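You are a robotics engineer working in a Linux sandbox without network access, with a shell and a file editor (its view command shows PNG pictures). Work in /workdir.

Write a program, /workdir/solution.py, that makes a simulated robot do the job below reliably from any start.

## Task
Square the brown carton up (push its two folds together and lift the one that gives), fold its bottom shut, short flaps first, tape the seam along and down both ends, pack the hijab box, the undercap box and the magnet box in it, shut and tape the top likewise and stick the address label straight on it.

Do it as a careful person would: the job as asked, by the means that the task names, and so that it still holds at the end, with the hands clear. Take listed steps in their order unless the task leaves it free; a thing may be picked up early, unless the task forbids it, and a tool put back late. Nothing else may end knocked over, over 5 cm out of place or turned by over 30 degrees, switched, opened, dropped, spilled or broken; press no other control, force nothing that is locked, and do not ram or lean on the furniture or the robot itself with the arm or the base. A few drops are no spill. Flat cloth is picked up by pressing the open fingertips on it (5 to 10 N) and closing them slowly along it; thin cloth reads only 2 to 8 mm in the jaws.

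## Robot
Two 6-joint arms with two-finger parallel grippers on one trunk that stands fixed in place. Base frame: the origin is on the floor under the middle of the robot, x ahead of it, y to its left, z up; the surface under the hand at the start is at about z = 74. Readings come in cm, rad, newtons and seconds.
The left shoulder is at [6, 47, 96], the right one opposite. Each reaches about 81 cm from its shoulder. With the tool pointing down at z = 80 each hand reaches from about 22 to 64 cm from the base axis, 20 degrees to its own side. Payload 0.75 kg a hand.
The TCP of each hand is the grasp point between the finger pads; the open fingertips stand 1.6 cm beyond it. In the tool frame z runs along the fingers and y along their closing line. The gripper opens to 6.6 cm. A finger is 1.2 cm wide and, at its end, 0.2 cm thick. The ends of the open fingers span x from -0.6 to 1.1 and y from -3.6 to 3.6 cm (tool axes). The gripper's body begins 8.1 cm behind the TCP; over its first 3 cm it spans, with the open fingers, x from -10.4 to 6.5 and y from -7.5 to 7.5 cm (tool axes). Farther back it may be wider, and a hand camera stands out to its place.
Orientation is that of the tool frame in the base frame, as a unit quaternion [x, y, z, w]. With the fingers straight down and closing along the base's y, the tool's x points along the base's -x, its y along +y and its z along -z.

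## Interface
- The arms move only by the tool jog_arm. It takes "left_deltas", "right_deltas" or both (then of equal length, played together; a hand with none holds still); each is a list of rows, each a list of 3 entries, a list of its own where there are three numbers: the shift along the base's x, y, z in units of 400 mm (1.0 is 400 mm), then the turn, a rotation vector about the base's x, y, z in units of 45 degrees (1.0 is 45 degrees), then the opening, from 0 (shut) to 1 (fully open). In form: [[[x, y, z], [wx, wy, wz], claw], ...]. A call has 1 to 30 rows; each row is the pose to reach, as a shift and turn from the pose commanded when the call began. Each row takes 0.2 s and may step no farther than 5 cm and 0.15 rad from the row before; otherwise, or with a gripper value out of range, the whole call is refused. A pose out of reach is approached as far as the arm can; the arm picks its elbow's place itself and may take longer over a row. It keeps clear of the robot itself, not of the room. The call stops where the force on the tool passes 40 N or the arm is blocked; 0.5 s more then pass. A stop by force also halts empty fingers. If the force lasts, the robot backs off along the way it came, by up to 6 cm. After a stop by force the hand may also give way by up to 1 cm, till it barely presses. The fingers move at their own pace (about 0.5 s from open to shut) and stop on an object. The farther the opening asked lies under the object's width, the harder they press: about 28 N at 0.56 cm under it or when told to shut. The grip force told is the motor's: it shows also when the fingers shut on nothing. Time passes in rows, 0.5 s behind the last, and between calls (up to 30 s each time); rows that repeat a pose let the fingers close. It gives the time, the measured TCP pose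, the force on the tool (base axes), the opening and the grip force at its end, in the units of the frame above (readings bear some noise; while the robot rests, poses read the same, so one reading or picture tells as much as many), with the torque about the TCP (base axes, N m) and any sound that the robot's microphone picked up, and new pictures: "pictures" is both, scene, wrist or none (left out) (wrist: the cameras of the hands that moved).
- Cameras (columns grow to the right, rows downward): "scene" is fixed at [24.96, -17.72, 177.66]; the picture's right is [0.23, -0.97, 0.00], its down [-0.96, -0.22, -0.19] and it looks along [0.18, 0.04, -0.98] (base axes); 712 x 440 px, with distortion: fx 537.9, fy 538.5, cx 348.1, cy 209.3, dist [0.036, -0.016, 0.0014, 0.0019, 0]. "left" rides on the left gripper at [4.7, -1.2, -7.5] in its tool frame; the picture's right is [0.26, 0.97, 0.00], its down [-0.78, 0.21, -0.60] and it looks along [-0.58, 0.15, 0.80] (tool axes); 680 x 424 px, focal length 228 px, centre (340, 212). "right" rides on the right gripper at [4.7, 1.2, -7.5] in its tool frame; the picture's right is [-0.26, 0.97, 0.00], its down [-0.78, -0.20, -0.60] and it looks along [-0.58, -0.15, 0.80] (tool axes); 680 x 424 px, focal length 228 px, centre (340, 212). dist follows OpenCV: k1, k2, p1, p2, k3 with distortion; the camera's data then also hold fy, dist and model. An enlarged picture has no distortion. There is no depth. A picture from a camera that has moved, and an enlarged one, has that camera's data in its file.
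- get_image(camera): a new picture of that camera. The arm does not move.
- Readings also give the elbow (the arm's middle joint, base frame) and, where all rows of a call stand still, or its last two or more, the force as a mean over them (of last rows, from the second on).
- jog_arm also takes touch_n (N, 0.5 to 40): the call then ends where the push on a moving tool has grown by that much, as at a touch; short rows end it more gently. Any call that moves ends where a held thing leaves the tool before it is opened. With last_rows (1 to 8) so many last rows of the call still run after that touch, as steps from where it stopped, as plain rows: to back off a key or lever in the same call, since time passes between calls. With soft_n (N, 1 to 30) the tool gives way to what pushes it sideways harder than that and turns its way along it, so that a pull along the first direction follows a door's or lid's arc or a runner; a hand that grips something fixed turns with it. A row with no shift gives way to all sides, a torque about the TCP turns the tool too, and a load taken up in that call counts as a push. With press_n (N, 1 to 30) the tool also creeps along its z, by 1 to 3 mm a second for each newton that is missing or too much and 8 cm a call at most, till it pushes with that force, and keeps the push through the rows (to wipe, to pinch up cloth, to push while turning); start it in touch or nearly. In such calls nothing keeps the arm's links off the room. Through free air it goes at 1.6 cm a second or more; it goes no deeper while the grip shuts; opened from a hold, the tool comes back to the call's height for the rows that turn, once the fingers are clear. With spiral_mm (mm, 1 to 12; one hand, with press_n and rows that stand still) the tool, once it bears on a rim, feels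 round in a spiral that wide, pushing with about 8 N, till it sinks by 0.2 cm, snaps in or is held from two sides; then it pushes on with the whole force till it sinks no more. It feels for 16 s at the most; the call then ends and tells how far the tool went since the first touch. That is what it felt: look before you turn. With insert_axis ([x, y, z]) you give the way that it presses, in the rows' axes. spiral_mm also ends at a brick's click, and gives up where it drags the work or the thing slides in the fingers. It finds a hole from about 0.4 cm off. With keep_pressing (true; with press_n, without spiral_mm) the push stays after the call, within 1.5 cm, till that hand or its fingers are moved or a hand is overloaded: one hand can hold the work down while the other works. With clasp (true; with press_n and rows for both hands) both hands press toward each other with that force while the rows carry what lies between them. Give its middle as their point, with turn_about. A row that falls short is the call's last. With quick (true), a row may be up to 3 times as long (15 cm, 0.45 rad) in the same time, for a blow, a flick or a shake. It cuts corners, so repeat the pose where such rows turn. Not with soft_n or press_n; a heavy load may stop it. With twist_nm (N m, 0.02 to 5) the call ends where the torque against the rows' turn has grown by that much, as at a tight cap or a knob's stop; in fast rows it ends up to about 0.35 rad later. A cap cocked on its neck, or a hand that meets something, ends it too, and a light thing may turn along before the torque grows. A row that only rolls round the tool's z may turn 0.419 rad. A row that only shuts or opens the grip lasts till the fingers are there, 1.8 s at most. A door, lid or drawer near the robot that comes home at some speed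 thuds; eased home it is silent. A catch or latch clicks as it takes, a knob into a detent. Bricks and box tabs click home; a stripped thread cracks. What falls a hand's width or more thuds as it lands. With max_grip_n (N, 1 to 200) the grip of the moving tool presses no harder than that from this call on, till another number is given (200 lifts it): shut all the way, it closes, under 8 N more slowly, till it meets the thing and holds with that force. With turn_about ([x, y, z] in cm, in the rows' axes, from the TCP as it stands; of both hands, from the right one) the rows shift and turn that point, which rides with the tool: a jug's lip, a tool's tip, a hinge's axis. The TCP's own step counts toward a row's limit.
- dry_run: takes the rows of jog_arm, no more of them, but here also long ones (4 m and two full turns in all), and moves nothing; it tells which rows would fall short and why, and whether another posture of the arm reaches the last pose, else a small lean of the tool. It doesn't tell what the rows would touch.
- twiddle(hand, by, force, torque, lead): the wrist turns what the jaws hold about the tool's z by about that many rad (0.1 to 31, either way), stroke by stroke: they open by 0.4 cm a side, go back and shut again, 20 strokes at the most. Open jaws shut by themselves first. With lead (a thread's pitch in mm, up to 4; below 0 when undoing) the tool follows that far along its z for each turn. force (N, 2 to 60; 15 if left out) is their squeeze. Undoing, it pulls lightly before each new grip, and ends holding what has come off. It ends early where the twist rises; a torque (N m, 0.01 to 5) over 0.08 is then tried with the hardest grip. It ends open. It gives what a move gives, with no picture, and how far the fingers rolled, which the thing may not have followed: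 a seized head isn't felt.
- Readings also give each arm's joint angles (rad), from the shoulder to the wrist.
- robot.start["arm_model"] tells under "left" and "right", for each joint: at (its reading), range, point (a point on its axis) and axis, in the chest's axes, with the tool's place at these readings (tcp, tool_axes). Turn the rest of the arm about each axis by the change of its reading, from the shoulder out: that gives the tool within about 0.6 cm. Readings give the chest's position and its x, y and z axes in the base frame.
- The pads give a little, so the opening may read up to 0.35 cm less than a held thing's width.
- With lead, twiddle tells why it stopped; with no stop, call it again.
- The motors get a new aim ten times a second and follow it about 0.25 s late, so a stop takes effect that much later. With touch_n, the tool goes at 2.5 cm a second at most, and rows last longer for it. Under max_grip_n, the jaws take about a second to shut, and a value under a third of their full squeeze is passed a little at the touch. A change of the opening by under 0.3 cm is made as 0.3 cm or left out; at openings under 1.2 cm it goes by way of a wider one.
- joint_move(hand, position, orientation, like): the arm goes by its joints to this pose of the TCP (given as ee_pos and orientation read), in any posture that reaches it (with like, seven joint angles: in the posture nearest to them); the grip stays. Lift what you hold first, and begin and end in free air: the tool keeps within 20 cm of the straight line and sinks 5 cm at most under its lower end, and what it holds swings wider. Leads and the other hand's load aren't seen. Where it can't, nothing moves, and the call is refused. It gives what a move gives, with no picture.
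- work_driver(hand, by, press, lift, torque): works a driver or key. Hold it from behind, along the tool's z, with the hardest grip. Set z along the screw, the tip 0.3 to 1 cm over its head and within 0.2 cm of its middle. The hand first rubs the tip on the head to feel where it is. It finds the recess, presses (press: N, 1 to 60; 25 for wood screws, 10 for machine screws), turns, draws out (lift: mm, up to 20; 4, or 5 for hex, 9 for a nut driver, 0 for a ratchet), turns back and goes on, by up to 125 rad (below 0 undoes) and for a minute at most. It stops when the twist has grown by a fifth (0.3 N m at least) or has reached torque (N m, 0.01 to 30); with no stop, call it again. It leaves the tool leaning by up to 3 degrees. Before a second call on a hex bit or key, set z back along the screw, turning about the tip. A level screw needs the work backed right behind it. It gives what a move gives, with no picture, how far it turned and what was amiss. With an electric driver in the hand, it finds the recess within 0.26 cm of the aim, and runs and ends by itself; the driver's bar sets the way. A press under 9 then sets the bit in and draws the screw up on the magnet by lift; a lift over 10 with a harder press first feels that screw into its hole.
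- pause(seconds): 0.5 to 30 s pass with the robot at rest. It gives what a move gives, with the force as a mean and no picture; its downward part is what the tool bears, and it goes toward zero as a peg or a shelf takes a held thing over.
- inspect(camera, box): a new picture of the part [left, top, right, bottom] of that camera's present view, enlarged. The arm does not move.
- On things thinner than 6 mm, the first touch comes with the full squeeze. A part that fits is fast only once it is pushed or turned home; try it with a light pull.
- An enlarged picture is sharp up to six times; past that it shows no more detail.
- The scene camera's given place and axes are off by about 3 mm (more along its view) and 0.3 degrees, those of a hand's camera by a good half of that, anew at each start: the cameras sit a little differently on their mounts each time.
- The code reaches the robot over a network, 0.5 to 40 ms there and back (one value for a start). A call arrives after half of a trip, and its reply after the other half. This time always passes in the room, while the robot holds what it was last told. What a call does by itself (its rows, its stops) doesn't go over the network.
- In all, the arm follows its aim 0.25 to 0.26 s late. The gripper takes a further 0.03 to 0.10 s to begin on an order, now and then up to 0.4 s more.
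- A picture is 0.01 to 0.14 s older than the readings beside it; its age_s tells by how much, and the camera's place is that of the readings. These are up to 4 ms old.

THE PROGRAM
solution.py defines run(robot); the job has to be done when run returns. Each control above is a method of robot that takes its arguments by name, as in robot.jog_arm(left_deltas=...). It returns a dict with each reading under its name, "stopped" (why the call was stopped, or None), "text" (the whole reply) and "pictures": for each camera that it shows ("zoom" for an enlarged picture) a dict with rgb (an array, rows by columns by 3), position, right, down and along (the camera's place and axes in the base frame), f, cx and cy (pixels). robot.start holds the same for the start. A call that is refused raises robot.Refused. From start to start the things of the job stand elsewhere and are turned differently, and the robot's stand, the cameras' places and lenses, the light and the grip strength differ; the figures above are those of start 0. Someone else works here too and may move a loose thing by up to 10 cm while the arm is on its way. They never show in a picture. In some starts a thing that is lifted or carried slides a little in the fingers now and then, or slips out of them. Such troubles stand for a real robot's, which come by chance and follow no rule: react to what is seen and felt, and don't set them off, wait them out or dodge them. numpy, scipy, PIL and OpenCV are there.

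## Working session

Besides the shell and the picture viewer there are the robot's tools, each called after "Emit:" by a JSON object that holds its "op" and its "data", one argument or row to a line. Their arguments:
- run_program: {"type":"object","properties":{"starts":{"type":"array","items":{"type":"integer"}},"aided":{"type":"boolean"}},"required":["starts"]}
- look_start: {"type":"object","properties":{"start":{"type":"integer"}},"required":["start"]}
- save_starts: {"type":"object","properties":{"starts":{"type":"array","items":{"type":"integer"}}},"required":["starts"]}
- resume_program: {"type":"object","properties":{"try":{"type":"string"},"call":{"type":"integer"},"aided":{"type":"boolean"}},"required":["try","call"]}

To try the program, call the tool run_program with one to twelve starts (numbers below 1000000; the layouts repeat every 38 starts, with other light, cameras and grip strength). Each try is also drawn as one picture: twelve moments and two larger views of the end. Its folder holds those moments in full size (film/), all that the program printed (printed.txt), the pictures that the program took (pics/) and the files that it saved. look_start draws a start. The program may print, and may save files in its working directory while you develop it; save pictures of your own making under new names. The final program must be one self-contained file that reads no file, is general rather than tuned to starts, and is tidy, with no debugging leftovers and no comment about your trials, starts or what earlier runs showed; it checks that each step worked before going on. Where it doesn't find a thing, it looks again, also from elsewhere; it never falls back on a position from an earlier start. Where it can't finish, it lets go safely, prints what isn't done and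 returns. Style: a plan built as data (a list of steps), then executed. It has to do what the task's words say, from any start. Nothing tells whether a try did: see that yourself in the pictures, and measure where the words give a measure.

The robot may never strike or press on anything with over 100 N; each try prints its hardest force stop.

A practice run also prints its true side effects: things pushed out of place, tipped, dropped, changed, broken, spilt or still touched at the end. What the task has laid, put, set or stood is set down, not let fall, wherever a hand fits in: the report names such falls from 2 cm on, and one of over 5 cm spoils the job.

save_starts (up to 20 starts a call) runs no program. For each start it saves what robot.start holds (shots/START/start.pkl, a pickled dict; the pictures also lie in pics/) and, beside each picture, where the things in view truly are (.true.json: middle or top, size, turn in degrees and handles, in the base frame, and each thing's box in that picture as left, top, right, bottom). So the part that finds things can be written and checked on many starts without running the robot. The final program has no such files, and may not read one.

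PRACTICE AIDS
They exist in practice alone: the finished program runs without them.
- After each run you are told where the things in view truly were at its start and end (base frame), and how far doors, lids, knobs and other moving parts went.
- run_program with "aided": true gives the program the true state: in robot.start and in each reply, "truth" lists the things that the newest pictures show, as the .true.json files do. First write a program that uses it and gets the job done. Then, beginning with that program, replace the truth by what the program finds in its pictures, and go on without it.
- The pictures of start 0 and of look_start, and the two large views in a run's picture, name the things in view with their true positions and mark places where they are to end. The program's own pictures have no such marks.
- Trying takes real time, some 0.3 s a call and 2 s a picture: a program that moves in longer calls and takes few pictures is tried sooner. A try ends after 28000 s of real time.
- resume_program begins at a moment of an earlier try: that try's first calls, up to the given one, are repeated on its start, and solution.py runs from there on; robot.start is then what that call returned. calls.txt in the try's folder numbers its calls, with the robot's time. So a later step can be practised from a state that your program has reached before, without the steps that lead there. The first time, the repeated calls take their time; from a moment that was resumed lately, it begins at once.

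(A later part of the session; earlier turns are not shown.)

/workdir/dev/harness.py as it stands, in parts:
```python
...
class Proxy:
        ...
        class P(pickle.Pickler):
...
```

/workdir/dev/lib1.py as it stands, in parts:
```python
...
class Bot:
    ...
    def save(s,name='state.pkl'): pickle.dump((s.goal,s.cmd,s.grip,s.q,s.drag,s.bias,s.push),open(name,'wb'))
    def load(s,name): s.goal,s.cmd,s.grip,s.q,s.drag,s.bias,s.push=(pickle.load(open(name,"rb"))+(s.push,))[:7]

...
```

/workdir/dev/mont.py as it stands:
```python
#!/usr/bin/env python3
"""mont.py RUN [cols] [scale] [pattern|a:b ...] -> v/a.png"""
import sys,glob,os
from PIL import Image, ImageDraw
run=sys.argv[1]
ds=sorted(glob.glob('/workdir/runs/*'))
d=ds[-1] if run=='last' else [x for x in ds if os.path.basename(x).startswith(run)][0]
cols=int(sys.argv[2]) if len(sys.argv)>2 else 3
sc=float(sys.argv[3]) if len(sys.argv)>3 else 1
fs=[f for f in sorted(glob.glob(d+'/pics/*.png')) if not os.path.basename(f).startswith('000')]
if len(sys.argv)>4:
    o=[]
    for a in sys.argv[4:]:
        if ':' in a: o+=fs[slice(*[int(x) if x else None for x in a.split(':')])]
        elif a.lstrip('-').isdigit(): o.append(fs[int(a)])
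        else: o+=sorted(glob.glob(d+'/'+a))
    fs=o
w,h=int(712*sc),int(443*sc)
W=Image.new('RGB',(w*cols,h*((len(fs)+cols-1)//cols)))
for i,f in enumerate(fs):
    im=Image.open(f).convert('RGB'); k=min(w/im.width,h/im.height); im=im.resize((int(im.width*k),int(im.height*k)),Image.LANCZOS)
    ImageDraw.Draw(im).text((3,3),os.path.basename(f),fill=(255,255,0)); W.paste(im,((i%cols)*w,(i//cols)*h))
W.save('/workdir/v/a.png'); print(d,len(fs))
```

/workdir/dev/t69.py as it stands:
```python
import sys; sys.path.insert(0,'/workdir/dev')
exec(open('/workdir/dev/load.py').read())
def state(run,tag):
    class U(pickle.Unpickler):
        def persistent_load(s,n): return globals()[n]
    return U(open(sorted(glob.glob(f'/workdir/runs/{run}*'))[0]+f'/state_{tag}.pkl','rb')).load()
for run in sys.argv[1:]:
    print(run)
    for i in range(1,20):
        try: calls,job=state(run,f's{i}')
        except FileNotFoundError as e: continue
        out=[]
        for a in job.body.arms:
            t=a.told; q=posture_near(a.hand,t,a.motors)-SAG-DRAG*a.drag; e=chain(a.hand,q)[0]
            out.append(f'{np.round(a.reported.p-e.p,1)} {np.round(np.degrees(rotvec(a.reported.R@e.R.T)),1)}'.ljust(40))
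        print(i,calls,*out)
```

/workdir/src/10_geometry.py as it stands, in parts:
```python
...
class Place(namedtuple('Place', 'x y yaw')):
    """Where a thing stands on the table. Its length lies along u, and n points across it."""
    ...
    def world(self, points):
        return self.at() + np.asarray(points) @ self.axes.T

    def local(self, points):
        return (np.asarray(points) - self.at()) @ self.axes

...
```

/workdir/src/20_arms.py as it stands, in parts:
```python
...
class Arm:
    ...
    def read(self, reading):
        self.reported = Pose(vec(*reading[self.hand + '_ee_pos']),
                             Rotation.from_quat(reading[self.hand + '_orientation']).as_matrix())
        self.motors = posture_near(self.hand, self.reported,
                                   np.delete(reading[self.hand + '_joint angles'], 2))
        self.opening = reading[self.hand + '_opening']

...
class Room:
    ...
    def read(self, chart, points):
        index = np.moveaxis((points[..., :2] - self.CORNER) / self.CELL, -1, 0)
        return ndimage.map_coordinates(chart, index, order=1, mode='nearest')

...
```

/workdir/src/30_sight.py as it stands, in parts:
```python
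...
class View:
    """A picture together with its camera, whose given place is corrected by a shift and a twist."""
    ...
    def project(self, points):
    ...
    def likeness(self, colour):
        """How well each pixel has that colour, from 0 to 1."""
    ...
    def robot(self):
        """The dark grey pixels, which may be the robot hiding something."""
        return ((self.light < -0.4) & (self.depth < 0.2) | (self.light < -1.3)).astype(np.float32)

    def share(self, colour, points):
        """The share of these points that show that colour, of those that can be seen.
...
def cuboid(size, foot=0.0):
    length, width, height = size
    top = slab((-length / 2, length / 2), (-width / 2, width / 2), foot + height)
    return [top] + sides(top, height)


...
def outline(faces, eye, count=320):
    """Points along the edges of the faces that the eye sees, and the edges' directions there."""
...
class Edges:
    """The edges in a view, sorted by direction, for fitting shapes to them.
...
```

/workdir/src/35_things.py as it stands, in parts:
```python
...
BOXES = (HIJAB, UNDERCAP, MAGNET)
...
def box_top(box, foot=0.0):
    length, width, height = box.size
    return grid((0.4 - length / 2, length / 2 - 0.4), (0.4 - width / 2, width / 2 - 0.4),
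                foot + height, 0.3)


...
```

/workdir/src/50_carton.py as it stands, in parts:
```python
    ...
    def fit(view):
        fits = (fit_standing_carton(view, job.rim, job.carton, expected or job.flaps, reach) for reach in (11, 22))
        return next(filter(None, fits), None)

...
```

```bash
cd /workdir; ls runs/153_start5/pics | tail -12; cat src/35_things.py | sed -n 95,172p; cat dev/harness.py | head -90
```

```text
512_zoom.json
512_zoom.png
514_scene.json
514_scene.png
518_left.json
518_left.png
523_zoom.json
523_zoom.png
525_scene.json
525_scene.png
529_left.json
529_left.png
    place, score = Edges(view, box.colour).fit(cuboid(box.size, foot), guess, reach, swing)
    like, seen = view.share(box.colour, place.world(box_top(box, foot)))
    return (place, score * like) if like > 0.7 and seen > 0.25 and score > 0.25 else None


def spot_box(view, box):
    length, width, height = box.size
    fits = [fit_box(view, box, guess, 3, 90)
            for guess in blobs(view, box.colour, height, length * width, ((22, 70), (-45, 48)))]
    fits = [fit for fit in fits if fit]
    return max(fits, key=lambda fit: fit[1])[0] if fits else None


def fit_flat_carton(view, guess, reach, swing):
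    place, score = Edges(view).fit(flat_carton(), guess, reach, swing)
    return place if score > 0.38 else None


def fit_lying_carton(view, guess, reach, angles):
    """The place of the lying carton and the angle of its short walls, or None."""
    edges, angle, place = Edges(view), angles[len(angles) // 2], guess
    for _ in range(3):
        place, _ = edges.fit(lying_carton(angle), place, reach, 3 * reach)
        options = [(place.shifted(share * WIDTH * (sin_cos(angle)[1] - sin_cos(other)[1])), other)
                   for other in angles for share in (0, 0.5, 1)]
        place, angle = max(options, key=lambda option: edges.evidence(lying_carton(option[1]), option[0]))
        reach = 1
    return (place, angle) if edges.evidence(lying_carton(angle), place) > 18 else None


def fit_standing_carton(view, rim, guess, expected, reach):
    """The place of the standing carton and the angles of its flaps, or None."""
    edges = Edges(view)

    def merit(flaps, place):
        surprise = sum(min(abs(a - b) / 10, 4) for a, b in zip(flaps[:4], expected))
        return edges.evidence(standing_carton(rim, flaps), place) - surprise

    def fit(flaps, place, reach):
        place, _ = edges.fit(standing_carton(rim, flaps), place, reach, 2.5 * reach)
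        return merit(flaps, place), place, flaps

    loose = rim == BOTTOM_UP and expected.left < 45
    _, place, flaps = max(fit(expected._replace(shear=shear), guess, reach)
                          for shear in ((-24, -16, -8, 0, 8, 16, 24) if loose else (0,)))
    for name in () if expected == SHUT else ('near', 'far', 'right', 'left'):
        options = [flaps] + [flaps._replace(**{name: angle}) for angle in range(-90, 91, 6)]
        flaps = max(options, key=lambda option: merit(option, place))
    evidence, place, flaps = fit(flaps, place, 1)
    return (place, flaps) if evidence > 26 else None


def fit_gun(view, guess, reach, swing):
    place, score = Edges(view, RED).fit(lying_gun(), guess, reach, swing)
    return place if score > 0.38 else None


def spot_gun(view):
    """The gun wherever it lies on the robot's right, and whichever way it is turned."""
    edges = Edges(view, RED)
    fits = [edges.fit(lying_gun(), patch, 11, 180)
            for patch in blobs(view, RED, 2 * GUN_MIDDLE, 40, ((22, 72), (-78, 5)))]
    place, score = max(fits, key=lambda fit: fit[1], default=(None, 0))
    return place._replace(yaw=wrap(place.yaw)) if score > 0.5 else None


def spot_label(view):
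    """The label on its dark feeder. u points from the label's free end into the feeder."""
    fits = []
    for guess in blobs(view, WHITE, FEEDER_HEIGHT, np.prod(LABEL_SIZE), ((42, 80), (-5, 45))):
        place, score = Edges(view, WHITE).fit(label_face(FEEDER_HEIGHT), guess, 3, 90)
        for end in place.both_ways():
            rim = np.vstack([grid((-2, 8), across, FEEDER_HEIGHT).reshape(-1, 3)
                             for across in ((-5.6, -4.6), (4.6, 5.6))])
            dark = (view.sample(view.likeness(GREY), end.world(rim)) > 0.5).mean()
            if score > 0.5 and dark > 0.6 and abs(end.yaw) < 90:
                fits.append((score * dark, end))
    return max(fits)[1] if fits else None
import pickle,time,json,sys,traceback,os,glob
np.set_printoptions(precision=2, suppress=True, linewidth=160)
LOGF=None
def log(*a):
    global LOGF
    LOGF=LOGF or open('log.txt','w'); print(*a,file=LOGF,flush=True)
class Proxy:
    def __init__(s,robot,calls=0): s._r=robot; s.start=robot.start; s.Refused=robot.Refused; s.calls=calls; s.truth={}; s.time=robot.start.get('time',0); s._note(robot.start)
    def _note(s,r):
        if r.get('truth'):
            s.newest=r['truth']
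            for t in r['truth']: s.truth[t['name']]=dict(t,call=s.calls)
        s.time=r.get('time',s.time)
    def __getattr__(s,name):
        f=getattr(s._r,name)
        def call(**k):
            s.calls+=1; r=f(**k); s._note(r)
            x=' | '.join(l for l in r['text'].split('\n') if l and not l.startswith(('time','left_','right_','chest','left joints allow','right joints allow','stop')))
            if k.get('max_grip_n') and 'right_deltas' in k: log('   grip',r['right_gripper_force'],r['right_opening'])
            if name in('jog_arm','joint_move','pause') and (r.get('stopped') or x): log(f'   !! call {s.calls}',r.get('stopped') or '',x[:200])
            return r
        return call
def pack_state(o):
    return o
def save_job(job,tag):
    r=job.robot; job.robot=job.body.robot=None; wm=job.body.__dict__.pop('move',None)
    mod=sys.modules.get(Job.__module__)
    try:
        import io
        class P(pickle.Pickler):
            def persistent_id(s,o):
                if isinstance(o,type) and globals().get(o.__name__) is o and o.__module__==Job.__module__: return o.__name__
                if callable(o) and getattr(o,'__name__',None) and globals().get(o.__name__) is o and getattr(o,'__module__',None)==Job.__module__: return o.__name__
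        with open(f'state_{tag}.pkl','wb') as f: P(f).dump((r.calls,job))
    finally:
        job.robot=job.body.robot=r
        if wm: job.body.move=wm
    log(f'== saved {tag} call {r.calls} t={r.time:.0f}')
def load_job(robot,run,tag):
    class U(pickle.Unpickler):
        def persistent_load(s,n): return globals()[n]
    d=sorted(glob.glob(f'/workdir/runs/{run}*'))[0]
    calls,job=U(open(f'{d}/state_{tag}.pkl','rb')).load()
    job.robot=job.body.robot=Proxy(robot,calls); return job
def tr(job,name):
    return job.robot.truth.get(name)

def truth_carton(job):
    o={t['name'][13:] or 'front wall':t for t in job.robot.newest if t['name'].startswith('brown') and 'centre' in t}
    ang={''.join(w[0] for w in k.split()):round(t['now']) for k,t in o.items() if 'now' in t}
    P=None; f=o.get('front wall')
    if f and f['centre'][2]<75: P=Place(*f['centre'][:2],f['yaw'])
    elif f and job.carton:
        yaw=job.carton.yaw+wrap(f['yaw']-job.carton.yaw,180); c=vec(*f['centre']); n=heading(yaw+90)
        P=Place(*(c+n*7.55*np.sign((job.carton.at()-c)@n))[:2],yaw)
    return P,ang,f and (f['centre'][2],f['tilt'])
def spy(name,show):
    f=globals()[name]
    def g(*a,**k):
        t=time.time(); r=f(*a,**k); log('  ',name,show(r,*a),f'{time.time()-t:.1f}s'); return r
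    g.__name__=name; globals()[name]=g
JOB=[None]
def rnd(x): return None if x is None else np.round(np.array(x,float),1).tolist()
def keep(kind,view,**k):
    job=JOB[0]; os.makedirs('views',exist_ok=True)
    pickle.dump(dict(kind=kind,rgb=view.rgb,eye=view.eye,axes=view.axes,focal=view.focal,centre=view.centre,lens=view.lens,balance=view.balance,truth=job.robot.newest,**k),open(f'views/{job.robot.calls:04d}_{kind}.pkl','wb'))
def spies(job):
    JOB[0]=job
    def tc(): P,a,z=truth_carton(job); return f'TRUE {rnd(P)} {a} {z}'
    def flat(r,view,*a): return f'{rnd(r)} TRUE {rnd(truth_carton(job)[0])}'
    def lying(r,view,guess,reach,angles): keep('lying',view,guess=tuple(guess),reach=reach,angles=list(angles),true=rnd(truth_carton(job)[0])); return f'{r and (rnd(r[0]),r[1])} {tc()}'
    def standing(r,view,rim,guess,flaps,reach): keep('standing',view,rim=rim,guess=tuple(guess),flaps=tuple(flaps),reach=reach,true=rnd(truth_carton(job)[0])); return f'{r and (rnd(r[0]),tuple(r[1]))} {tc()}'
    spy('fit_flat_carton',flat); spy('fit_lying_carton',lying); spy('fit_standing_carton',standing)
def steps(job,*fs):
    for f in fs:
        name=getattr(f,'__name__',None) or f.func.__name__
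        log('>>',name,f'call {job.robot.calls} t={job.robot.time:.0f}')
        try: f(job)
        except Exception as e:
            log(traceback.format_exc()[-700:]); print('FAILED',name,repr(e)); save_job(job,'fail'); return False
        save_job(job,f'{job.robot.calls}')
    return True
def watch(job,fn):
    m=job.body.move
    def move(*a,**k):
        r=m(*a,**k); fn(); return r
    job.body.move=move
def wrist_zoom(job,arm,point,px=60):
    v=job.wrist_view(arm); c=v.project(point); b=np.r_[c-(px*1.6,px),c+(px*1.6,px)]; b=np.clip(b,0,np.r_[v.size,v.size])
    job.robot.inspect(camera=arm.hand,box=b.round().astype(int).tolist())
```

```bash
cd /workdir; python dev/mont.py 153_start5 2 0.9 pics/529_left.png pics/525_scene.png; sed -n 80,96p src/35_things.py; sed -n 90,140p dev/harness.py
```

```text
/workdir/runs/153_start5 2
    labels, count = ndimage.label(ndimage.binary_opening(mask, iterations=2))
    patches = [points[labels == index + 1][:, :2] for index in range(count)]
    patches = [p for p in patches if 0.25 * area < len(p) / 4 < 3.2 * area]
    return [Place(*p.mean(axis=0), bearing(np.linalg.eigh(np.cov(p.T))[1][:, 1]))
            for p in sorted(patches, key=len, reverse=True)[:4]]


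def box_top(box, foot=0.0):
    length, width, height = box.size
    return grid((0.4 - length / 2, length / 2 - 0.4), (0.4 - width / 2, width / 2 - 0.4),
                foot + height, 0.3)


def fit_box(view, box, guess, reach, swing, foot=0.0):
    """The place of a box near a guess and how sure that is, or None if it is not there."""
    place, score = Edges(view, box.colour).fit(cuboid(box.size, foot), guess, reach, swing)
    like, seen = view.share(box.colour, place.world(box_top(box, foot)))
    job.robot.inspect(camera=arm.hand,box=b.round().astype(int).tolist())
class Done(Exception): pass

def walls(job):
    return {''.join(w[0] for w in (t['name'][13:] or 'f w').split()):(rnd(t['centre']),round(t.get('yaw',0)),round(t.get('tilt',0)),round(t.get('now',0))) for t in job.robot.newest if t['name'].startswith('brown') and 'centre' in t and ('wall' in t['name'] or t['name']=='brown carton')}
def chop(job,fn,n=3):
    m=job.body.move
    def move(w,**k):
        r=True
        for i in range(0,len(w),n):
            r=m(w[i:i+n],**k); fn()
            if not r: break
        return r
    job.body.move=move
def nosweep(job):
    s=job.body._sweep
    def sweep_(*a):
        m=job.body.__dict__.pop('move',None); s(*a)
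        if m: job.body.move=m
    job.body._sweep=sweep_
def roller_true(job,place,top):
    t=next((t for t in job.robot.newest if t['name']=='red tape gun'),None)
    if not t or not t.get('handles'): return None
    c=vec(*t['centre']); d=unit(c-vec(*t['handles'][0])); n=place.n; w=unit(-n+d*(d@n)); a=turn(w,-10.9)@d; l=np.cross(w,a)
    return rnd(place.local(c+14.2*a-5*l)-top*Z),round(math.degrees(math.asin(a@place.u))),round(math.degrees(math.asin(a@n)))
def trace_roller(job,pics=True):
    g=Roller.go
    def go(s,tilt,point,push=ZERO):
        r=g(s,tilt,point,push); t=''
        if pics:
            job.robot.get_image(camera='scene'); P,ang,_=truth_carton(job); P=P or s.place
            t=f"TRUE {roller_true(job,P,s.top)}"
        log('   go',job.robot.calls,rnd(point),tilt,round(norm(push),1),'at',rnd(s.at()),'lead',rnd(s.lead),'pt',rnd(s.arm.point-(GUN_ROLLER-GUN_HOLD.p)@GUN_HOLD.R),'F',rnd(s.force()),'pry',round(s.twist),t,job.body.heard)
        return r
    Roller.go=go
    si=Roller.sight
    def sight(s): p=s.at(); si(s); log('   sight was',rnd(p),'now',rnd(s.at()),'TRUE',roller_true(s.job,truth_carton(s.job)[0] or s.place,s.top))
    Roller.sight=sight
def eye_at(job,arm,eye,target,px=None):
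    best=max((best_posture(arm.hand,[p])[1],i,p) for i,top in enumerate((Z,X,-X,Y,-Y,-Z+0.01*X)) for p in [camera_pose(arm.hand,eye,target,top)._replace(grip=1)] if job.room.clearance(outer_points(p))>1.5 and outer_points(p)[:,2].min()>TABLE+1.5)
    log('eye',best[:2]); job.body.reach(arm,best[2]); job.body.go(arm,Pose())
    if px: wrist_zoom(job,arm,target,px)
    else: job.wrist_view(arm)
def show_tape(job):
    top=job.rim+.2; P=job.carton
    job.stand_clear(); job.zoom(P.at(0,0,top),10)
    for arm,s in((job.left,-1),(job.right,1)):
        if not len(arm.extent): eye_at(job,arm,P.at(s*24,0,top+8),P.at(s*11.3,0,top-2),90)
    job.stand_clear()

def truth_box(job,box):
```

View /workdir/v/a.png

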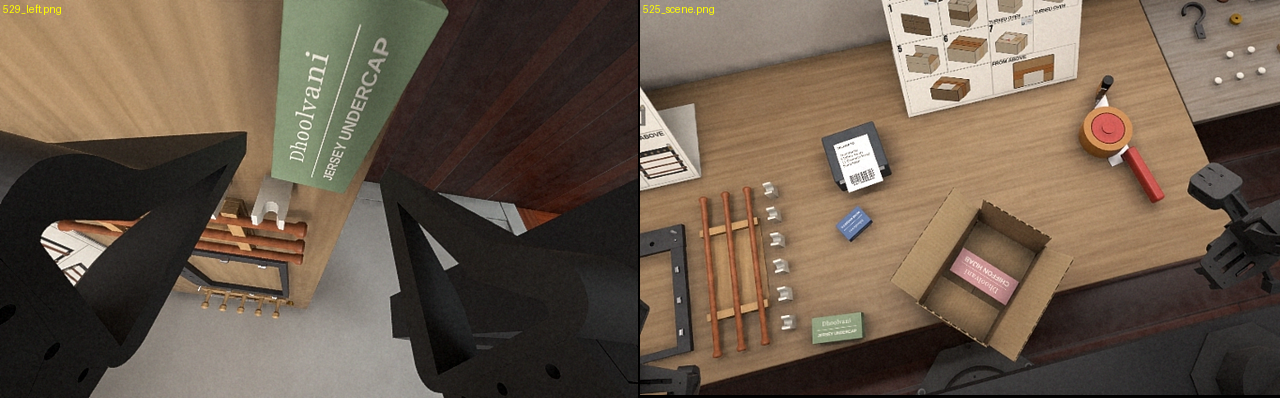

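```bash
cd /workdir; cat src/30_sight.py
```

```text
# --------------------------------------------------------------------------------------------
# Pictures
# --------------------------------------------------------------------------------------------

# A tint is (log red/green, log blue/green). Pictures are balanced to give wood and card this one.
WOOD_TINT = vec(0.20, -0.29)

# Hue is the bearing of the tint, depth its length, and light the log brightness over the wood's.
# Pale colours burn out to white in a bright picture.
Colour = namedtuple('Colour', 'hue spread depth light pale', defaults=(False,))
WOOD = Colour(-55, 20, (0.17, 0.75), (-1.0, 0.5))
BARE_TABLE = Colour(-55, 17, (0.17, 0.56), (-0.75, 0.45))
PINK = Colour(0, 27, (0.11, 0.70), (-1.2, 1.0), pale=True)
GREEN = Colour(-118, 35, (0.09, 0.70), (-1.0, 0.8))
BLUE = Colour(122, 35, (0.15, 1.00), (-1.0, 0.8))
RED = Colour(-3, 22, (0.33, 2.50), (-0.9, 0.8))
DEEP_RED = Colour(-7, 18, (0.55, 2.50), (-2.4, 0.8))
GREY = Colour(0, 360, (-1.0, 0.19), (-3.0, 0.3))
WHITE = Colour(0, 360, (-1.0, 0.16), (0.27, 2.0))

EDGE_BINS = 16


def between(values, low, high, soft):
    """1 well inside the range, 0 well outside it, and a ramp of that width at its ends."""
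    return np.clip(np.minimum(values - low, high - values) / soft + 0.5, 0, 1)


class View:
    """A picture together with its camera, whose given place is corrected by a shift and a twist."""

    def __init__(self, picture, shift=ZERO, twist=ZERO, balance=None):
        self.eye = vec(*picture['position']) + shift
        self.axes = np.array([picture[axis] for axis in ('right', 'down', 'along')]) @ matrix(twist).T
        self.focal = vec(picture['f'], picture.get('fy') or picture['f'])
        self.centre = vec(picture['cx'], picture['cy'])
        self.lens = picture.get('dist')
        self.rgb = np.asarray(picture['rgb'])
        self.size = vec(*self.rgb.shape[1::-1])
        self.log = np.log(cv2.GaussianBlur(self.rgb.astype(np.float32), (0, 0), 0.8) + 4)
        tint = self.log[..., [0, 2]] - self.log[..., 1:2]
        light = self.log.mean(axis=2)
        self.balance = balance or self._wood(tint, light)
        tint = tint + (WOOD_TINT - self.balance[0]).astype(np.float32)
        self.hue = np.degrees(np.arctan2(tint[..., 1], tint[..., 0]))
        self.depth = np.hypot(tint[..., 0], tint[..., 1])
        self.light = light - self.balance[1]

    @staticmethod
    def _wood(tint, light):
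        wood = (np.abs(tint - WOOD_TINT).max(axis=2) < 0.17) & (light > 4.2)
        if wood.mean() < 0.03:
            return WOOD_TINT, 4.9
        return np.median(tint[wood], axis=0), float(np.median(light[wood]))

    def project(self, points):
        seen = (np.asarray(points) - self.eye) @ self.axes.T
        depth = np.maximum(seen[..., 2], 1e-3)
        x, y = seen[..., 0] / depth, seen[..., 1] / depth
        if self.lens is not None:
            k1, k2, p1, p2, k3 = self.lens
            r2 = np.minimum(x * x + y * y, 1.5)
            gain = 1 + r2 * (k1 + r2 * (k2 + r2 * k3))
            x, y = (x * gain + 2 * p1 * x * y + p2 * (r2 + 2 * x * x),
                    y * gain + 2 * p2 * x * y + p1 * (r2 + 2 * y * y))
        return np.stack([x, y], axis=-1) * self.focal + self.centre

    def scale(self, point):
        """Pixels to the cm at a point."""
        return self.focal[0] / max((point - self.eye) @ self.axes[2], 3.0)

    def inside(self, pixels):
        return ((pixels >= 0) & (pixels <= self.size - 1)).all(axis=-1)

    def sample(self, image, points, outside=0.0):
        pixels = self.project(points)
        values = ndimage.map_coordinates(image, [pixels[..., 1], pixels[..., 0]], order=1)
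        return np.where(self.inside(pixels), values, outside)

    def likeness(self, colour):
        """How well each pixel has that colour, from 0 to 1."""
        like = (between(wrap(self.hue - colour.hue), -colour.spread, colour.spread, 10)
                * between(self.depth, *colour.depth, 0.05)
                * between(self.light, *colour.light, 0.12))
        if colour.pale:
            red, green, blue = np.moveaxis(np.exp(self.log) - 4, 2, 0)
            burnt = between(red, 247, 300, 6) * between(blue - green, -22, 30, 8)
            like = np.maximum(like, burnt)
        return like.astype(np.float32)

    def robot(self):
        """The dark grey pixels, which may be the robot hiding something."""
        return ((self.light < -0.4) & (self.depth < 0.2) | (self.light < -1.3)).astype(np.float32)

    def share(self, colour, points):
        """The share of these points that show that colour, of those that can be seen.

        Also gives the share that can be seen.
        """
        seen = self.sample(self.robot(), points, outside=1.0) < 0.3
        like = self.sample(self.likeness(colour), points) > 0.5
        return (like & seen).sum() / max(seen.sum(), 1), seen.mean()


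def seen_on(points, hold, pose):
    """Where points of a held thing are, given the TCP's pose in its axes and in the base frame."""
    return pose.p + (points - hold.p) @ hold.R @ pose.R.T


def best_hold(hold, merit, slides, lifts, swings):
    """The hold of the most merit, and that merit, for a thing that may have moved between the fingers.

    The search begins on a grid of slides along the thing, lifts, and swings in degrees.
    """
    def changed(numbers):
        along, up, swing = numbers
        return Pose(hold.p + (along, 0, up), turn(Y, 10 * swing) @ hold.R)

    def cost(numbers):
        return -merit(changed(numbers))

    guesses = sorted(np.array(list(itertools.product(slides, lifts, swings))) / (1, 1, 10), key=cost)
    steps = np.vstack([ZERO, np.eye(3)]) * (slides[1] - slides[0]) / 2
    best = min((optimize.minimize(cost, guess, method='Nelder-Mead',
                                  options={'initial_simplex': guess + steps, 'xatol': 0.03, 'fatol': 1})
                for guess in guesses[:5]), key=lambda result: result.fun)
    return changed(best.x), -best.fun


def same_hold(hold, other, slide, swing):
    return norm(hold.p - other.p) < slide and norm(rotvec(hold.R @ other.R.T)) < math.radians(swing)


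def grid(along, across, up, step=0.5):
    """Points that fill a level rectangle."""
    a, b = np.meshgrid(*(np.linspace(low, high, 1 + max(1, round((high - low) / step)))
                         for low, high in (along, across)), indexing='ij')
    return np.stack([a, b, np.full(a.shape, float(up))], axis=-1)


def plate(start, end, reach):
    """The four corners of a face that reaches out from the line between two points."""
    return np.array([start, end, np.add(end, reach), np.add(start, reach)], float)


def slab(along, across, up):
    return plate((along[0], across[0], up), (along[1], across[0], up), (across[1] - across[0]) * Y)


def sides(face, drop):
    return [plate(a, b, -drop * Z) for a, b in zip(face, np.roll(face, -1, axis=0))]


def cuboid(size, foot=0.0):
    length, width, height = size
    top = slab((-length / 2, length / 2), (-width / 2, width / 2), foot + height)
    return [top] + sides(top, height)


def ring(centre, radius):
    return np.array([centre + radius * heading(angle) for angle in range(0, 360, 15)])


def hidden(points, eye, faces):
    """Which points lie behind one of the four-cornered faces."""
    rays = eye - points
    rays = rays / np.linalg.norm(rays, axis=-1, keepdims=True)
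    behind = np.zeros(points.shape[:-1], bool)
    for face in faces:
        if len(face) == 4:
            a, b = face[1] - face[0], face[3] - face[0]
            a, b, across = np.linalg.inv(np.column_stack([a, b, unit(np.cross(a, b))]))
            way = (face[0] - points) @ across / (rays @ across + 1e-9)
            hit = points + way[..., None] * rays - face[0]
            behind |= (way > 0.5) & (np.abs(hit @ a - 0.5) < 0.5) & (np.abs(hit @ b - 0.5) < 0.5)
    return behind


def outline(faces, eye, count=320):
    """Points along the edges of the faces that the eye sees, and the edges' directions there."""
    edges = [(a, b) for face in faces for a, b in zip(face, np.roll(face, -1, axis=0))]
    edges = list({tuple(np.round(a + b, 1)): (a, b) for a, b in edges if norm(b - a) > 0}.values())
    step = sum(norm(b - a) for a, b in edges) / count
    points, directions = [], []
    for a, b in edges:
        number = max(1, round(norm(b - a) / step))
        points += [a + (b - a) * (i + 0.5) / number for i in range(number)]
        directions += [unit(b - a)] * number
    points, directions = np.array(points), np.array(directions)
    seen = ~hidden(points, eye, faces)
    return points[seen], directions[seen]


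class Edges:
    """The edges in a view, sorted by direction, for fitting shapes to them.

    With a colour, only the rim of what has that colour counts.
    """

    def __init__(self, view, colour=None):
        self.view = view
        image, level = (view.likeness(colour)[..., None], 0.05) if colour else (view.log, 0.012)
        gy, gx = (ndimage.gaussian_filter(image, (1, 1, 0), order=order)
                  for order in ((1, 0, 0), (0, 1, 0)))
        xx, xy, yy = (cv2.GaussianBlur((a * b).mean(axis=2), (0, 0), 1.0)
                      for a, b in ((gx, gx), (gx, gy), (gy, gy)))
        maps = []
        for index in range(EDGE_BINS):
            sin, cos = sin_cos(index * 180 / EDGE_BINS)
            along = np.maximum(cos * cos * xx + 2 * sin * cos * xy + sin * sin * yy, 0)
            strength = np.maximum(np.sqrt(np.maximum(xx + yy - along, 0)) - 2 * np.sqrt(along), 0)
            maps.append(strength / (strength + level))
        self.maps = {0: np.array(maps)}

    def without_robot(self):
        self.maps = {0: self.maps[0] * (1 - cv2.dilate(self.view.robot(), np.ones((7, 7))))}
        return self

    def _widened(self, pixels):
        if pixels not in self.maps:
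            kernel = np.ones((2 * pixels + 1,) * 2, np.uint8)
            self.maps[pixels] = np.array([
                cv2.GaussianBlur(cv2.dilate(image, kernel), (0, 0), pixels / 2)
                for image in self.maps[0]])
        return self.maps[pixels]

    def _strengths(self, points, directions, shifts, slack):
        way = self.view.project(points + 0.1 * directions) - self.view.project(points)
        bins = np.round(np.arctan2(way[:, 1], way[:, 0]) / np.pi * EDGE_BINS).astype(int)
        pixels = np.round(self.view.project(points + shifts[:, None])).astype(int)
        inside = self.view.inside(pixels)
        pixels[~inside] = 0
        return self._widened(slack)[bins % EDGE_BINS, pixels[..., 1], pixels[..., 0]] * inside

    def match(self, points, directions, shifts=ZERO[None], slack=0):
        """The mean edge strength along an outline, for each of its shifts."""
        return self._strengths(points, directions, shifts, slack).mean(axis=1)

    def score(self, faces, place, slack=1):
        points, directions = outline(faces, place.local(self.view.eye))
        return float(self.match(place.world(points), directions @ place.axes.T, slack=slack)[0])

    def evidence(self, faces, place):
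        """The length of the edges that a shape explains, less that of those it claims in vain."""
        points, directions = outline(faces, place.local(self.view.eye), 1200)
        points, scale = place.world(points), self.view.scale(place.at())
        found = self._strengths(points, directions @ place.axes.T, ZERO[None], round(0.15 * scale))[0]
        pixels = self.view.project(points)
        neighbours = spatial.cKDTree(pixels).query_ball_point(pixels, 0.5 * scale, return_length=True)
        return float(((found - 0.35) * self.view.inside(pixels) / neighbours).sum())

    def _search(self, faces, guess, reach, swing, step, keep):
        points, directions = outline(faces, guess.local(self.view.eye), 160 if keep > 1 else 400)
        turn_step = math.degrees(step / np.hypot(points[:, 0], points[:, 1]).max())
        offsets, turns = (np.arange(-round(span / each), round(span / each) + 1) * each
                          for span, each in ((reach, step), (swing, turn_step)))
        shifts = np.array([(a, b, 0) for a in offsets for b in offsets])
        slack = int(0.55 * step * self.view.scale(guess.at()))
        places = [guess._replace(yaw=guess.yaw + angle) for angle in turns]
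        scores = np.array([self.match(p.world(points), directions @ p.axes.T, shifts, slack)
                           for p in places]).reshape(len(turns), len(offsets), len(offsets))
        peaks = np.argwhere(scores == ndimage.maximum_filter(scores, 3))
        peaks = sorted(map(tuple, peaks), key=lambda peak: -scores[peak])[:keep]
        return [Place(guess.x + offsets[a], guess.y + offsets[b], places[t].yaw)
                for t, a, b in peaks], turn_step

    def fit(self, faces, guess, reach, swing):
        """The best place for a shape within reach of a guess, and how well it fits there."""
        first = max(0.4, reach / 22)
        places, first_turn = self._search(faces, guess, reach, swing, first, keep=6)
        found = []
        for place in places:
            step, turn_step = first, first_turn
            while step > 0.07:
                (place,), turn_step = self._search(faces, place, 1.2 * step,
                                                   1.2 * turn_step * (swing > 0), step / 2.5, 1)
                step /= 2.5
            found.append((self.score(faces, place), place))
        score, place = max(found)
        return place, score
```

```bash
cd /workdir; sed -n 140,200p dev/harness.py; cat dev/st2.py; ls runs/153_start5/views | tail -5
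```

```text
def truth_box(job,box):
    t=next((t for t in job.robot.newest if t['name']==box.name),None)
    return t and (rnd(t['centre']),t['yaw'],t.get('tilt'))
def instrument():
    global attempt, carry_out
    att,co=attempt,carry_out
    def attempt(job,action):
        def logged(job):
            try: action(job)
            except Exception as e:
                log(f'XX call {job.robot.calls}',repr(e),' < '.join(f'{f.name}:{f.lineno}' for f in traceback.extract_tb(e.__traceback__)[:0:-1][:5])); raise
        return att(job,logged)
    def carry_out(job,step):
        i=[k for k,s in enumerate(PLAN) if s is step][0]; save_job(job,f's{i}'); log('>>',i,step.what,f'call {job.robot.calls} t={job.robot.time:.0f}',time.strftime('%H:%M:%S'))
        if i>=STOP[0]: raise Done
        return co(job,step)
    spy('look_closely',lambda r,job,box,place:f'{box.name} {rnd(r)} exp {rnd(place)} TRUE {truth_box(job,box)}')
    def gun_true(r,job,*a):
        t=next((t for t in job.robot.newest if t['name']=='red tape gun'),None)
        if not t or not t.get('handles'): return f'{r} no truth'
        p=job.right.pose; pl=GUN_HOLD; c,h=(pl.R@((vec(*q)-p.p)@p.R)+pl.p for q in (t['centre'],t['handles'][0])); d=c-h
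        return f'{r} TRUE droop {round(math.degrees(math.atan2(d[2],d[0])))} centre {rnd(c)} handle {rnd(h)}'
    spy('gun_sits_well',gun_true)
STOP=[99]
def go_on(job,first=0,stop=99):
    STOP[0]=stop; spies(job); instrument(); undone=PLAN[first:]
    try:
        while undone and carry_out(job,undone[0]): undone.pop(0)
    except Done: return
    attempt(job,Job.stand_clear); print('UNDONE',undone[0].what) if undone else print('ALL DONE'); log('END',[s.what for s in undone][:1],job.robot.time,time.strftime('%H:%M:%S'))
def gun_in_hand(job,pic=False):
    job.robot.get_image(camera='scene'); t=next((t for t in job.robot.newest if t['name']=='red tape gun'),None)
    if pic or not t: job.robot.get_image(camera='right'); t=t or next((t for t in job.robot.newest if t['name']=='red tape gun'),None)
    p=job.right.pose
    if not t or not t.get('handles'): log('   gun not seen',job.right.opening); return
    c=(vec(*t['centre'])-p.p)@p.R; h=(vec(*t['handles'][0])-p.p)@p.R; d=c-h
    log('   gun',job.robot.calls,'centre',rnd(c),'handle',rnd(h),'droop',round(math.degrees(math.atan2(d[2],abs(d[0])))),'open',job.right.opening,'tilt',t['tilt'])
import sys; args=sys.argv[1:]; sys.argv=sys.argv[:1]
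exec(open('/workdir/dev/t69.py').read())
def chartpic(j,extra=(),step=0.15,region=((22,75),(-66,50))):
    room=j.room; pts=grid(*region,TABLE,step); im=ortho(j.scene,pts).copy()
    for h,c in room.clutter.items():
        d=room.read(c,pts)[::-1,::-1]; im[(d>0.05)&(d<0.25)]=(0,255,255) if h<10 else (255,0,255)
    f=room.read(room.free,pts)[::-1,::-1]; im[(f>0.4)&(f<0.6)]=(0,160,0)
    for p,col in extra:
        for q in p:
            u,v=int((region[1][1]-q[1])/step),int((region[0][1]-q[0])/step)
            if 0<=u<im.shape[1]-1 and 0<=v<im.shape[0]-1: im[v:v+2,u:u+2]=col
    return im
0432_standing.pkl
0455_standing.pkl
0466_standing.pkl
0477_standing.pkl
0488_standing.pkl
```

```bash
cd /workdir; cat dev/t69.py; cat runs/153_start5/pics/529_left.json | head -c 700
```

```text
import sys; sys.path.insert(0,'/workdir/dev')
exec(open('/workdir/dev/load.py').read())
def state(run,tag):
    class U(pickle.Unpickler):
        def persistent_load(s,n): return globals()[n]
    return U(open(sorted(glob.glob(f'/workdir/runs/{run}*'))[0]+f'/state_{tag}.pkl','rb')).load()
for run in sys.argv[1:]:
    print(run)
    for i in range(1,20):
        try: calls,job=state(run,f's{i}')
        except FileNotFoundError as e: continue
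        out=[]
        for a in job.body.arms:
            t=a.told; q=posture_near(a.hand,t,a.motors)-SAG-DRAG*a.drag; e=chain(a.hand,q)[0]
            out.append(f'{np.round(a.reported.p-e.p,1)} {np.round(np.degrees(rotvec(a.reported.R@e.R.T)),1)}'.ljust(40))
        print(i,calls,*out)
{"position": [35.53, 20.74, 86.21], "right": [-0.9826, -0.1698, -0.075], "down": [-0.1496, 0.4853, 0.8615], "along": [-0.11, 0.8578, -0.5022], "f": 228.2, "cx": 340.0, "cy": 212.0, "age_s": 0.044}
```

```bash
cd /workdir; cat dev/load.py | head -40; cat > dev/t90.py <<'E'
exec(open('/workdir/dev/st2.py').read())
import json
from PIL import Image
def pic(run,name):
    d=sorted(glob.glob(f'/workdir/runs/{run}*'))[0]
    p=json.load(open(f'{d}/pics/{name}.json')); p['rgb']=np.array(Image.open(f'{d}/pics/{name}.png').convert('RGB')); return p
if __name__=='__main__' and args[:1]!=['lib']:
    v=View(pic('153_start5','529_left')); print(v.balance)
    box=BOXES[1]; g=Place(34.3,26,84.1)
    place, score = Edges(v, box.colour).fit(cuboid(box.size), g, 2,18)
    print(place,score,v.share(box.colour, place.world(box_top(box))))
    im=(v.likeness(box.colour)*255).astype(np.uint8); im=np.dstack([im,(v.robot()*255).astype(np.uint8),im])
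    for P,c in((place,(255,0,0)),(g,(0,0,255))):
        for q in v.project(P.world(outline(cuboid(box.size),P.local(v.eye))[0])): cv2.circle(im,tuple(np.clip(q,-9,999).astype(int).tolist()),1,c,-1)
    Image.fromarray(im).save('/workdir/v/a.png')
E
python dev/t90.py
```

```text
import glob,pickle,json,sys
import numpy as np
np.set_printoptions(precision=2, suppress=True, linewidth=160)
for _f in sorted(glob.glob('/workdir/src/[0-9]*.py')): exec(compile(open(_f).read(),_f,'exec'))
from PIL import Image
sys.path.insert(0,'/workdir/dev')
from layouts import get,things
def start(s): return pickle.load(open(f'/workdir/shots/{s}/start.pkl','rb'))
def pic(f):
    c=json.load(open(f[:-4]+'.json')); c['rgb']=np.array(Image.open(f).convert('RGB')); return c
def draw(im,view,faces,place,col=(0,255,255),k=1):
    p,_=outline(faces,place.local(view.eye),300)
    for u,v in view.project(place.world(p))*k:
        if 0<=u<im.shape[1]-1 and 0<=v<im.shape[0]-1: im[int(v+.5),int(u+.5)]=col
def sheet(ims,cols,size=None,f='/workdir/v/a.png'):
    size=size or ims[0].shape[1::-1]; ims=[cv2.resize(i if i.ndim==3 else np.dstack([i]*3),size,interpolation=cv2.INTER_AREA) for i in ims]
    ims+=[0*ims[0]]*(-len(ims)%cols); Image.fromarray(np.vstack([np.hstack(ims[i:i+cols]) for i in range(0,len(ims),cols)])).save(f)
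def log(*a): print(*a)
def tucked():
    o={}
    for d in sorted(glob.glob('/workdir/runs/06[79]*')+glob.glob('/workdir/runs/070*')):
        o[int(d.split('start')[1])]=sorted(glob.glob(d+'/pics/*scene.png'))[1]
    return o
def ortho(v,pts): return np.dstack([v.sample(v.rgb[...,k].astype(np.float32),pts) for k in range(3)]).astype(np.uint8)[::-1,::-1]
(array([ 0.21, -0.29], dtype=float32), 4.918312072753906)
Place(x=np.float64(34.651999999999994), y=np.float64(28.672), yaw=np.float64(86.23187117004312)) 0.294601172208786 (np.float64(0.9729166666666667), np.float64(1.0))
```

View /workdir/v/a.png

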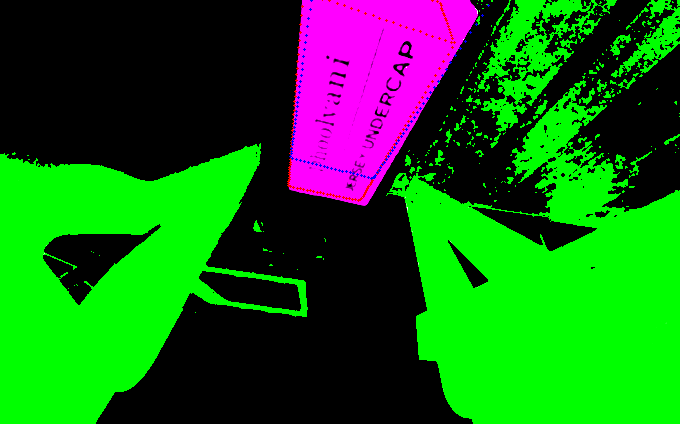

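```bash
cd /workdir; ./lg 153_start17 200 | grep -A24 '^>> 6' | grep -v '^   go'; echo; ./lg 153_start17 200 | grep -B3 -A4 'XX call 615'; echo; ./lg 153_start12 220 | tail -32
```

```text
>> 6 tape the bottom call 209 t=379
   stand ([37.6 -5.6 -56.1] (50 85 50 90 0)) TRUE [37.4 -5.7 -55] {fbf: 53 rbf: 88 rw: 89} (86.6 90)
   confirm [0 -0 0] 1 0.64 0.64
   squeeze 5 missing -1.3 F [-0.2 -1.1 -0.8] [3.5 -5.4 -1.2] lag [-0 0.8] give 0.06 0.42
   squeeze 3.6 missing 0.1 F [2.2 -5.3 -0.7] [2.7 -4.3 -1.2] lag [-0.1 0.8] give 0.06 0.42
   stand ([37.3 -16 -46.2] (54 90 50 90 0)) TRUE [36.8 -15.7 -45] {fbf: 53 rbf: 89 rw: 87 bbf: 53 lbf: 90 lw: 87} (86.6 90)
   grip 10.2 2.18
   grip 25 2.18
   gun hold True [0.3 0 -0.1] 0.7 2.18
   gun_sits_well True TRUE droop 2 centre [0.3 -0 3] handle [-9.1 -1.6 2.7]
   confirm [3.9 0.3 0] 1 0.3 0.23
XX call 241 Trouble(the carton is no longer where it was) confirm_carton:1398 < run_tape:2144 < tape_seam:2226
   gun hold True [0.2 0 -0] 1 2.18
   gun_sits_well True TRUE droop 2 centre [0.3 0 3.1] handle [-9.1 -1.5 2.8]
   grip 9.7 2.2
   grip 0 5.89
   stand ([37.3 -15.9 -45.5] (50 90 50 85 0)) TRUE [36.8 -15.7 -45] {fbf: 53 rbf: 89 rw: 87 bbf: 53 lbf: 90 lw: 87} (86.6 90)
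   grip 10.6 2.18
   grip 24.7 2.18
   gun hold True [0.3 0 0] 0.7 2.18
   gun_sits_well True TRUE droop 1 centre [0.2 -0.1 3] handle [-9.1 -1.6 2.8]
   confirm [3.7 0.1 0] 1 0.33 0.27
XX call 269 Trouble(the carton is no longer where it was) confirm_carton:1398 < run_tape:2144 < tape_seam:2226
   gun hold True [0.2 0 0.1] 1.7 2.18
   gun_sits_well True TRUE droop 2 centre [0.3 -0.1 3.1] handle [-9.1 -1.5 2.8]

   gun hold True [0.3 0 0.1] 1.3 2.18
   gun_sits_well True TRUE droop 1 centre [0.2 -0.1 3] handle [-9.2 -1.6 2.8]
   confirm [3.6 -0.1 0] -1 0.33 0.28
XX call 615 Trouble(the carton is no longer where it was) confirm_carton:1398 < run_tape:2144 < tape_seam:2226
   gun hold True [0.2 0 0.1] 2.1 2.18
   gun_sits_well True TRUE droop 2 centre [0.2 -0.1 3.1] handle [-9.2 -1.6 2.8]
   grip 10.2 2.2
   grip 0 5.89

   gun hold True [-0.3 0 -0] 0.1 2.18
   gun_sits_well True TRUE droop 2 centre [0.7 -0.4 3.6] handle [-8.6 -1.8 3.3]
   grip 10.2 2.21
   grip 0.1 5.88
   stand ([37 -15.8 -47.1] (90 90 90 90 0)) TRUE [36 -15.4 -47] {fbf: 90 rbf: 90 rw: 87 bbf: 90 lbf: 91 ftf: 1 lw: 87 bw: 93} (86.6 90)
   tape [###################### ######################]
   tape [########## ##########]
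   tape [########## ##########]
>> 7 see that the tape gun is back call 378 t=712
>> 8 see that the boxes are out of the way call 380 t=717
>> 9 turn the carton over call 385 t=724
   stand ([37 -15.8 -46.8] (90 90 90 90 0)) TRUE [36 -15.4 -47] {fbf: 90 rbf: 90 rw: 87 bbf: 90 lbf: 91 ftf: 1 lw: 87 bw: 93} (86.6 90)
   confirm [-0 0.1 0] -2 0.52 0.52
   squeeze 4 missing 2.6 F [0.5 0.5 -1.4] [0.9 -1.5 -1] lag [-0.2 -0.6] give 0.15 0.29
   squeeze 6.9 missing -0.2 F [0.5 2.5 -1.1] [1.8 -4.5 -0] lag [-0.2 -0.6] give 0.15 0.29
   stand ([42.2 -6.5 -70.6] (90 90 90 90 0)) TRUE [41.6 -6.4 -72] {rbf: 90 rw: 87 fbf: 90 bbf: 90 lw: 87 ftf: 1 lbf: 91} (86.6 90)
   confirm [0.6 0.3 0] -3 0.55 0.55
   !! call 404 stopped in row 1 (left hand): F40 
XX call 404 Trouble(the arm stopped (stopped in row 1 (left hand): F40)) move:436 < settle:454 < move_carton:1662 < carry_carton:1684 < turn_over:1758
   stand ([42.2 -6.4 -70.4] (90 90 90 90 0)) TRUE [41.6 -6.4 -72] {rbf: 90 rw: 87 fbf: 90 bbf: 90 lw: 87 ftf: 1 lbf: 91} (86.6 90)
   confirm [0.7 0.2 0] -3 0.55 0.55
   !! call 418 stopped in row 1 (left hand): F40 
XX call 418 Trouble(the arm stopped (stopped in row 1 (left hand): F40)) move:436 < settle:454 < move_carton:1662 < carry_carton:1684 < turn_over:1758
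   stand ([42.2 -6.3 -70.7] (90 90 90 90 0)) TRUE [41.6 -6.4 -72] {rbf: 90 rw: 87 fbf: 90 bbf: 90 lw: 87 ftf: 1 lbf: 91} (86.6 90)
   confirm [0.7 0.3 0] -3 0.55 0.55
   !! call 432 stopped in row 1 (left hand): F40 
XX call 432 Trouble(the arm stopped (stopped in row 1 (left hand): F40)) move:436 < settle:454 < move_carton:1662 < carry_carton:1684 < turn_over:1758
   stand ([42.2 -6.4 -70.9] (90 90 90 90 0)) TRUE [41.6 -6.4 -72] {rbf: 90 rw: 87 fbf: 90 bbf: 90 lw: 87 ftf: 1 lbf: 91} (86.6 90)
   confirm [0.6 0.3 0] -3 0.55 0.55
   !! call 446 stopped in row 1 (left hand): the force on the tool passed its limit at 43 N 
XX call 446 Trouble(the arm stopped (stopped in row 1 (left hand): the force on the tool passed its limit at 43 N)) move:436 < settle:454 < move_carton:1662 < carry_carton:1684 < turn_over:1758
END [turn the carton over] 839.5
```

```bash
cd /workdir; grep -h 'confirm' runs/14[6-9]*/log.txt runs/15*/log.txt | awk '{gsub(/[\[\],]/,""); if ($2*$2+$3*$3>2.25 || $5>4 || $5<-4) print}' | tr '\n' ';' | sed 's/confirm//g; s/  */ /g'; echo; grep -h 'confirm' runs/14[6-9]*/log.txt runs/15*/log.txt | wc -l; ls runs/153_start12/pics | tail -12; sed -n 398,406p runs/153_start12/calls.txt | cut -c1-250
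```

```text
 1.8 -0.1 0.0 -1 0.35 0.36; -0.1 -1.1 0.0 9 0.65 0.6; -3.5 -0.0 0.0 1 0.46 0.41; 12.7 0.6 0.0 2 0.24 0.22; 13.4 -0.2 0.0 0 0.25 0.26; 4.0 0.3 0.0 3 0.33 0.32; 5.7 -0.0 0.0 1 0.31 0.28; 1.7 0.3 0.0 0 0.61 0.63; -0.1 5.7 0.0 0 0.57 0.57; 0.8 -2.6 0.0 5 0.27 0.25; 4.5 0.4 0.0 1 0.23 0.23; -3.2 0.2 0.0 -1 0.38 0.37; -0.3 0.2 0.0 6 0.45 0.42; -2.0 0.2 0.0 0 0.38 0.38; 1.8 -0.2 0.0 0 0.68 0.66; 3.9 0.3 0.0 1 0.3 0.23;XX call 241 Trouble('the carton is no longer where it was') _carton:1398 < run_tape:2144 < tape_seam:2226; 3.7 0.1 0.0 1 0.33 0.27;XX call 269 Trouble('the carton is no longer where it was') _carton:1398 < run_tape:2144 < tape_seam:2226; 3.7 0.0 0.0 1 0.33 0.27;XX call 297 Trouble('the carton is no longer where it was') _carton:1398 < run_tape:2144 < tape_seam:2226; 3.8 0.1 0.0 1 0.32 0.29; 0.1 0.5 0.0 5 0.36 0.37; 3.6 -0.1 0.0 -1 0.33 0.28;XX call 615 Trouble('the carton is no longer where it was') _carton:1398 < run_tape:2144 < tape_seam:2226; 3.1 -0.1 0.0 0 0.32 0.29; 1.5 0.5 0.0 -1 0.64 0.63; -0.4 -0.6 0.0 -5 0.29 0.31; 1.1 0.8 0.0 -6 0.35 0.32; 2.1 -0.0 0.0 0 0.26 0.24;
269
453_zoom.json
453_zoom.png
456_scene.json
456_scene.png
467_zoom.json
467_zoom.png
470_scene.json
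470_scene.png
481_zoom.json
481_zoom.png
484_scene.json
484_scene.png
398 748.6 s jog_arm
399 748.7 s inspect
400 754.0 s jog_arm
401 756.0 s jog_arm
402 756.1 s get_image
403 758.3 s jog_arm
404 759.0 s jog_arm
405 760.1 s jog_arm
406 761.6 s jog_arm
```

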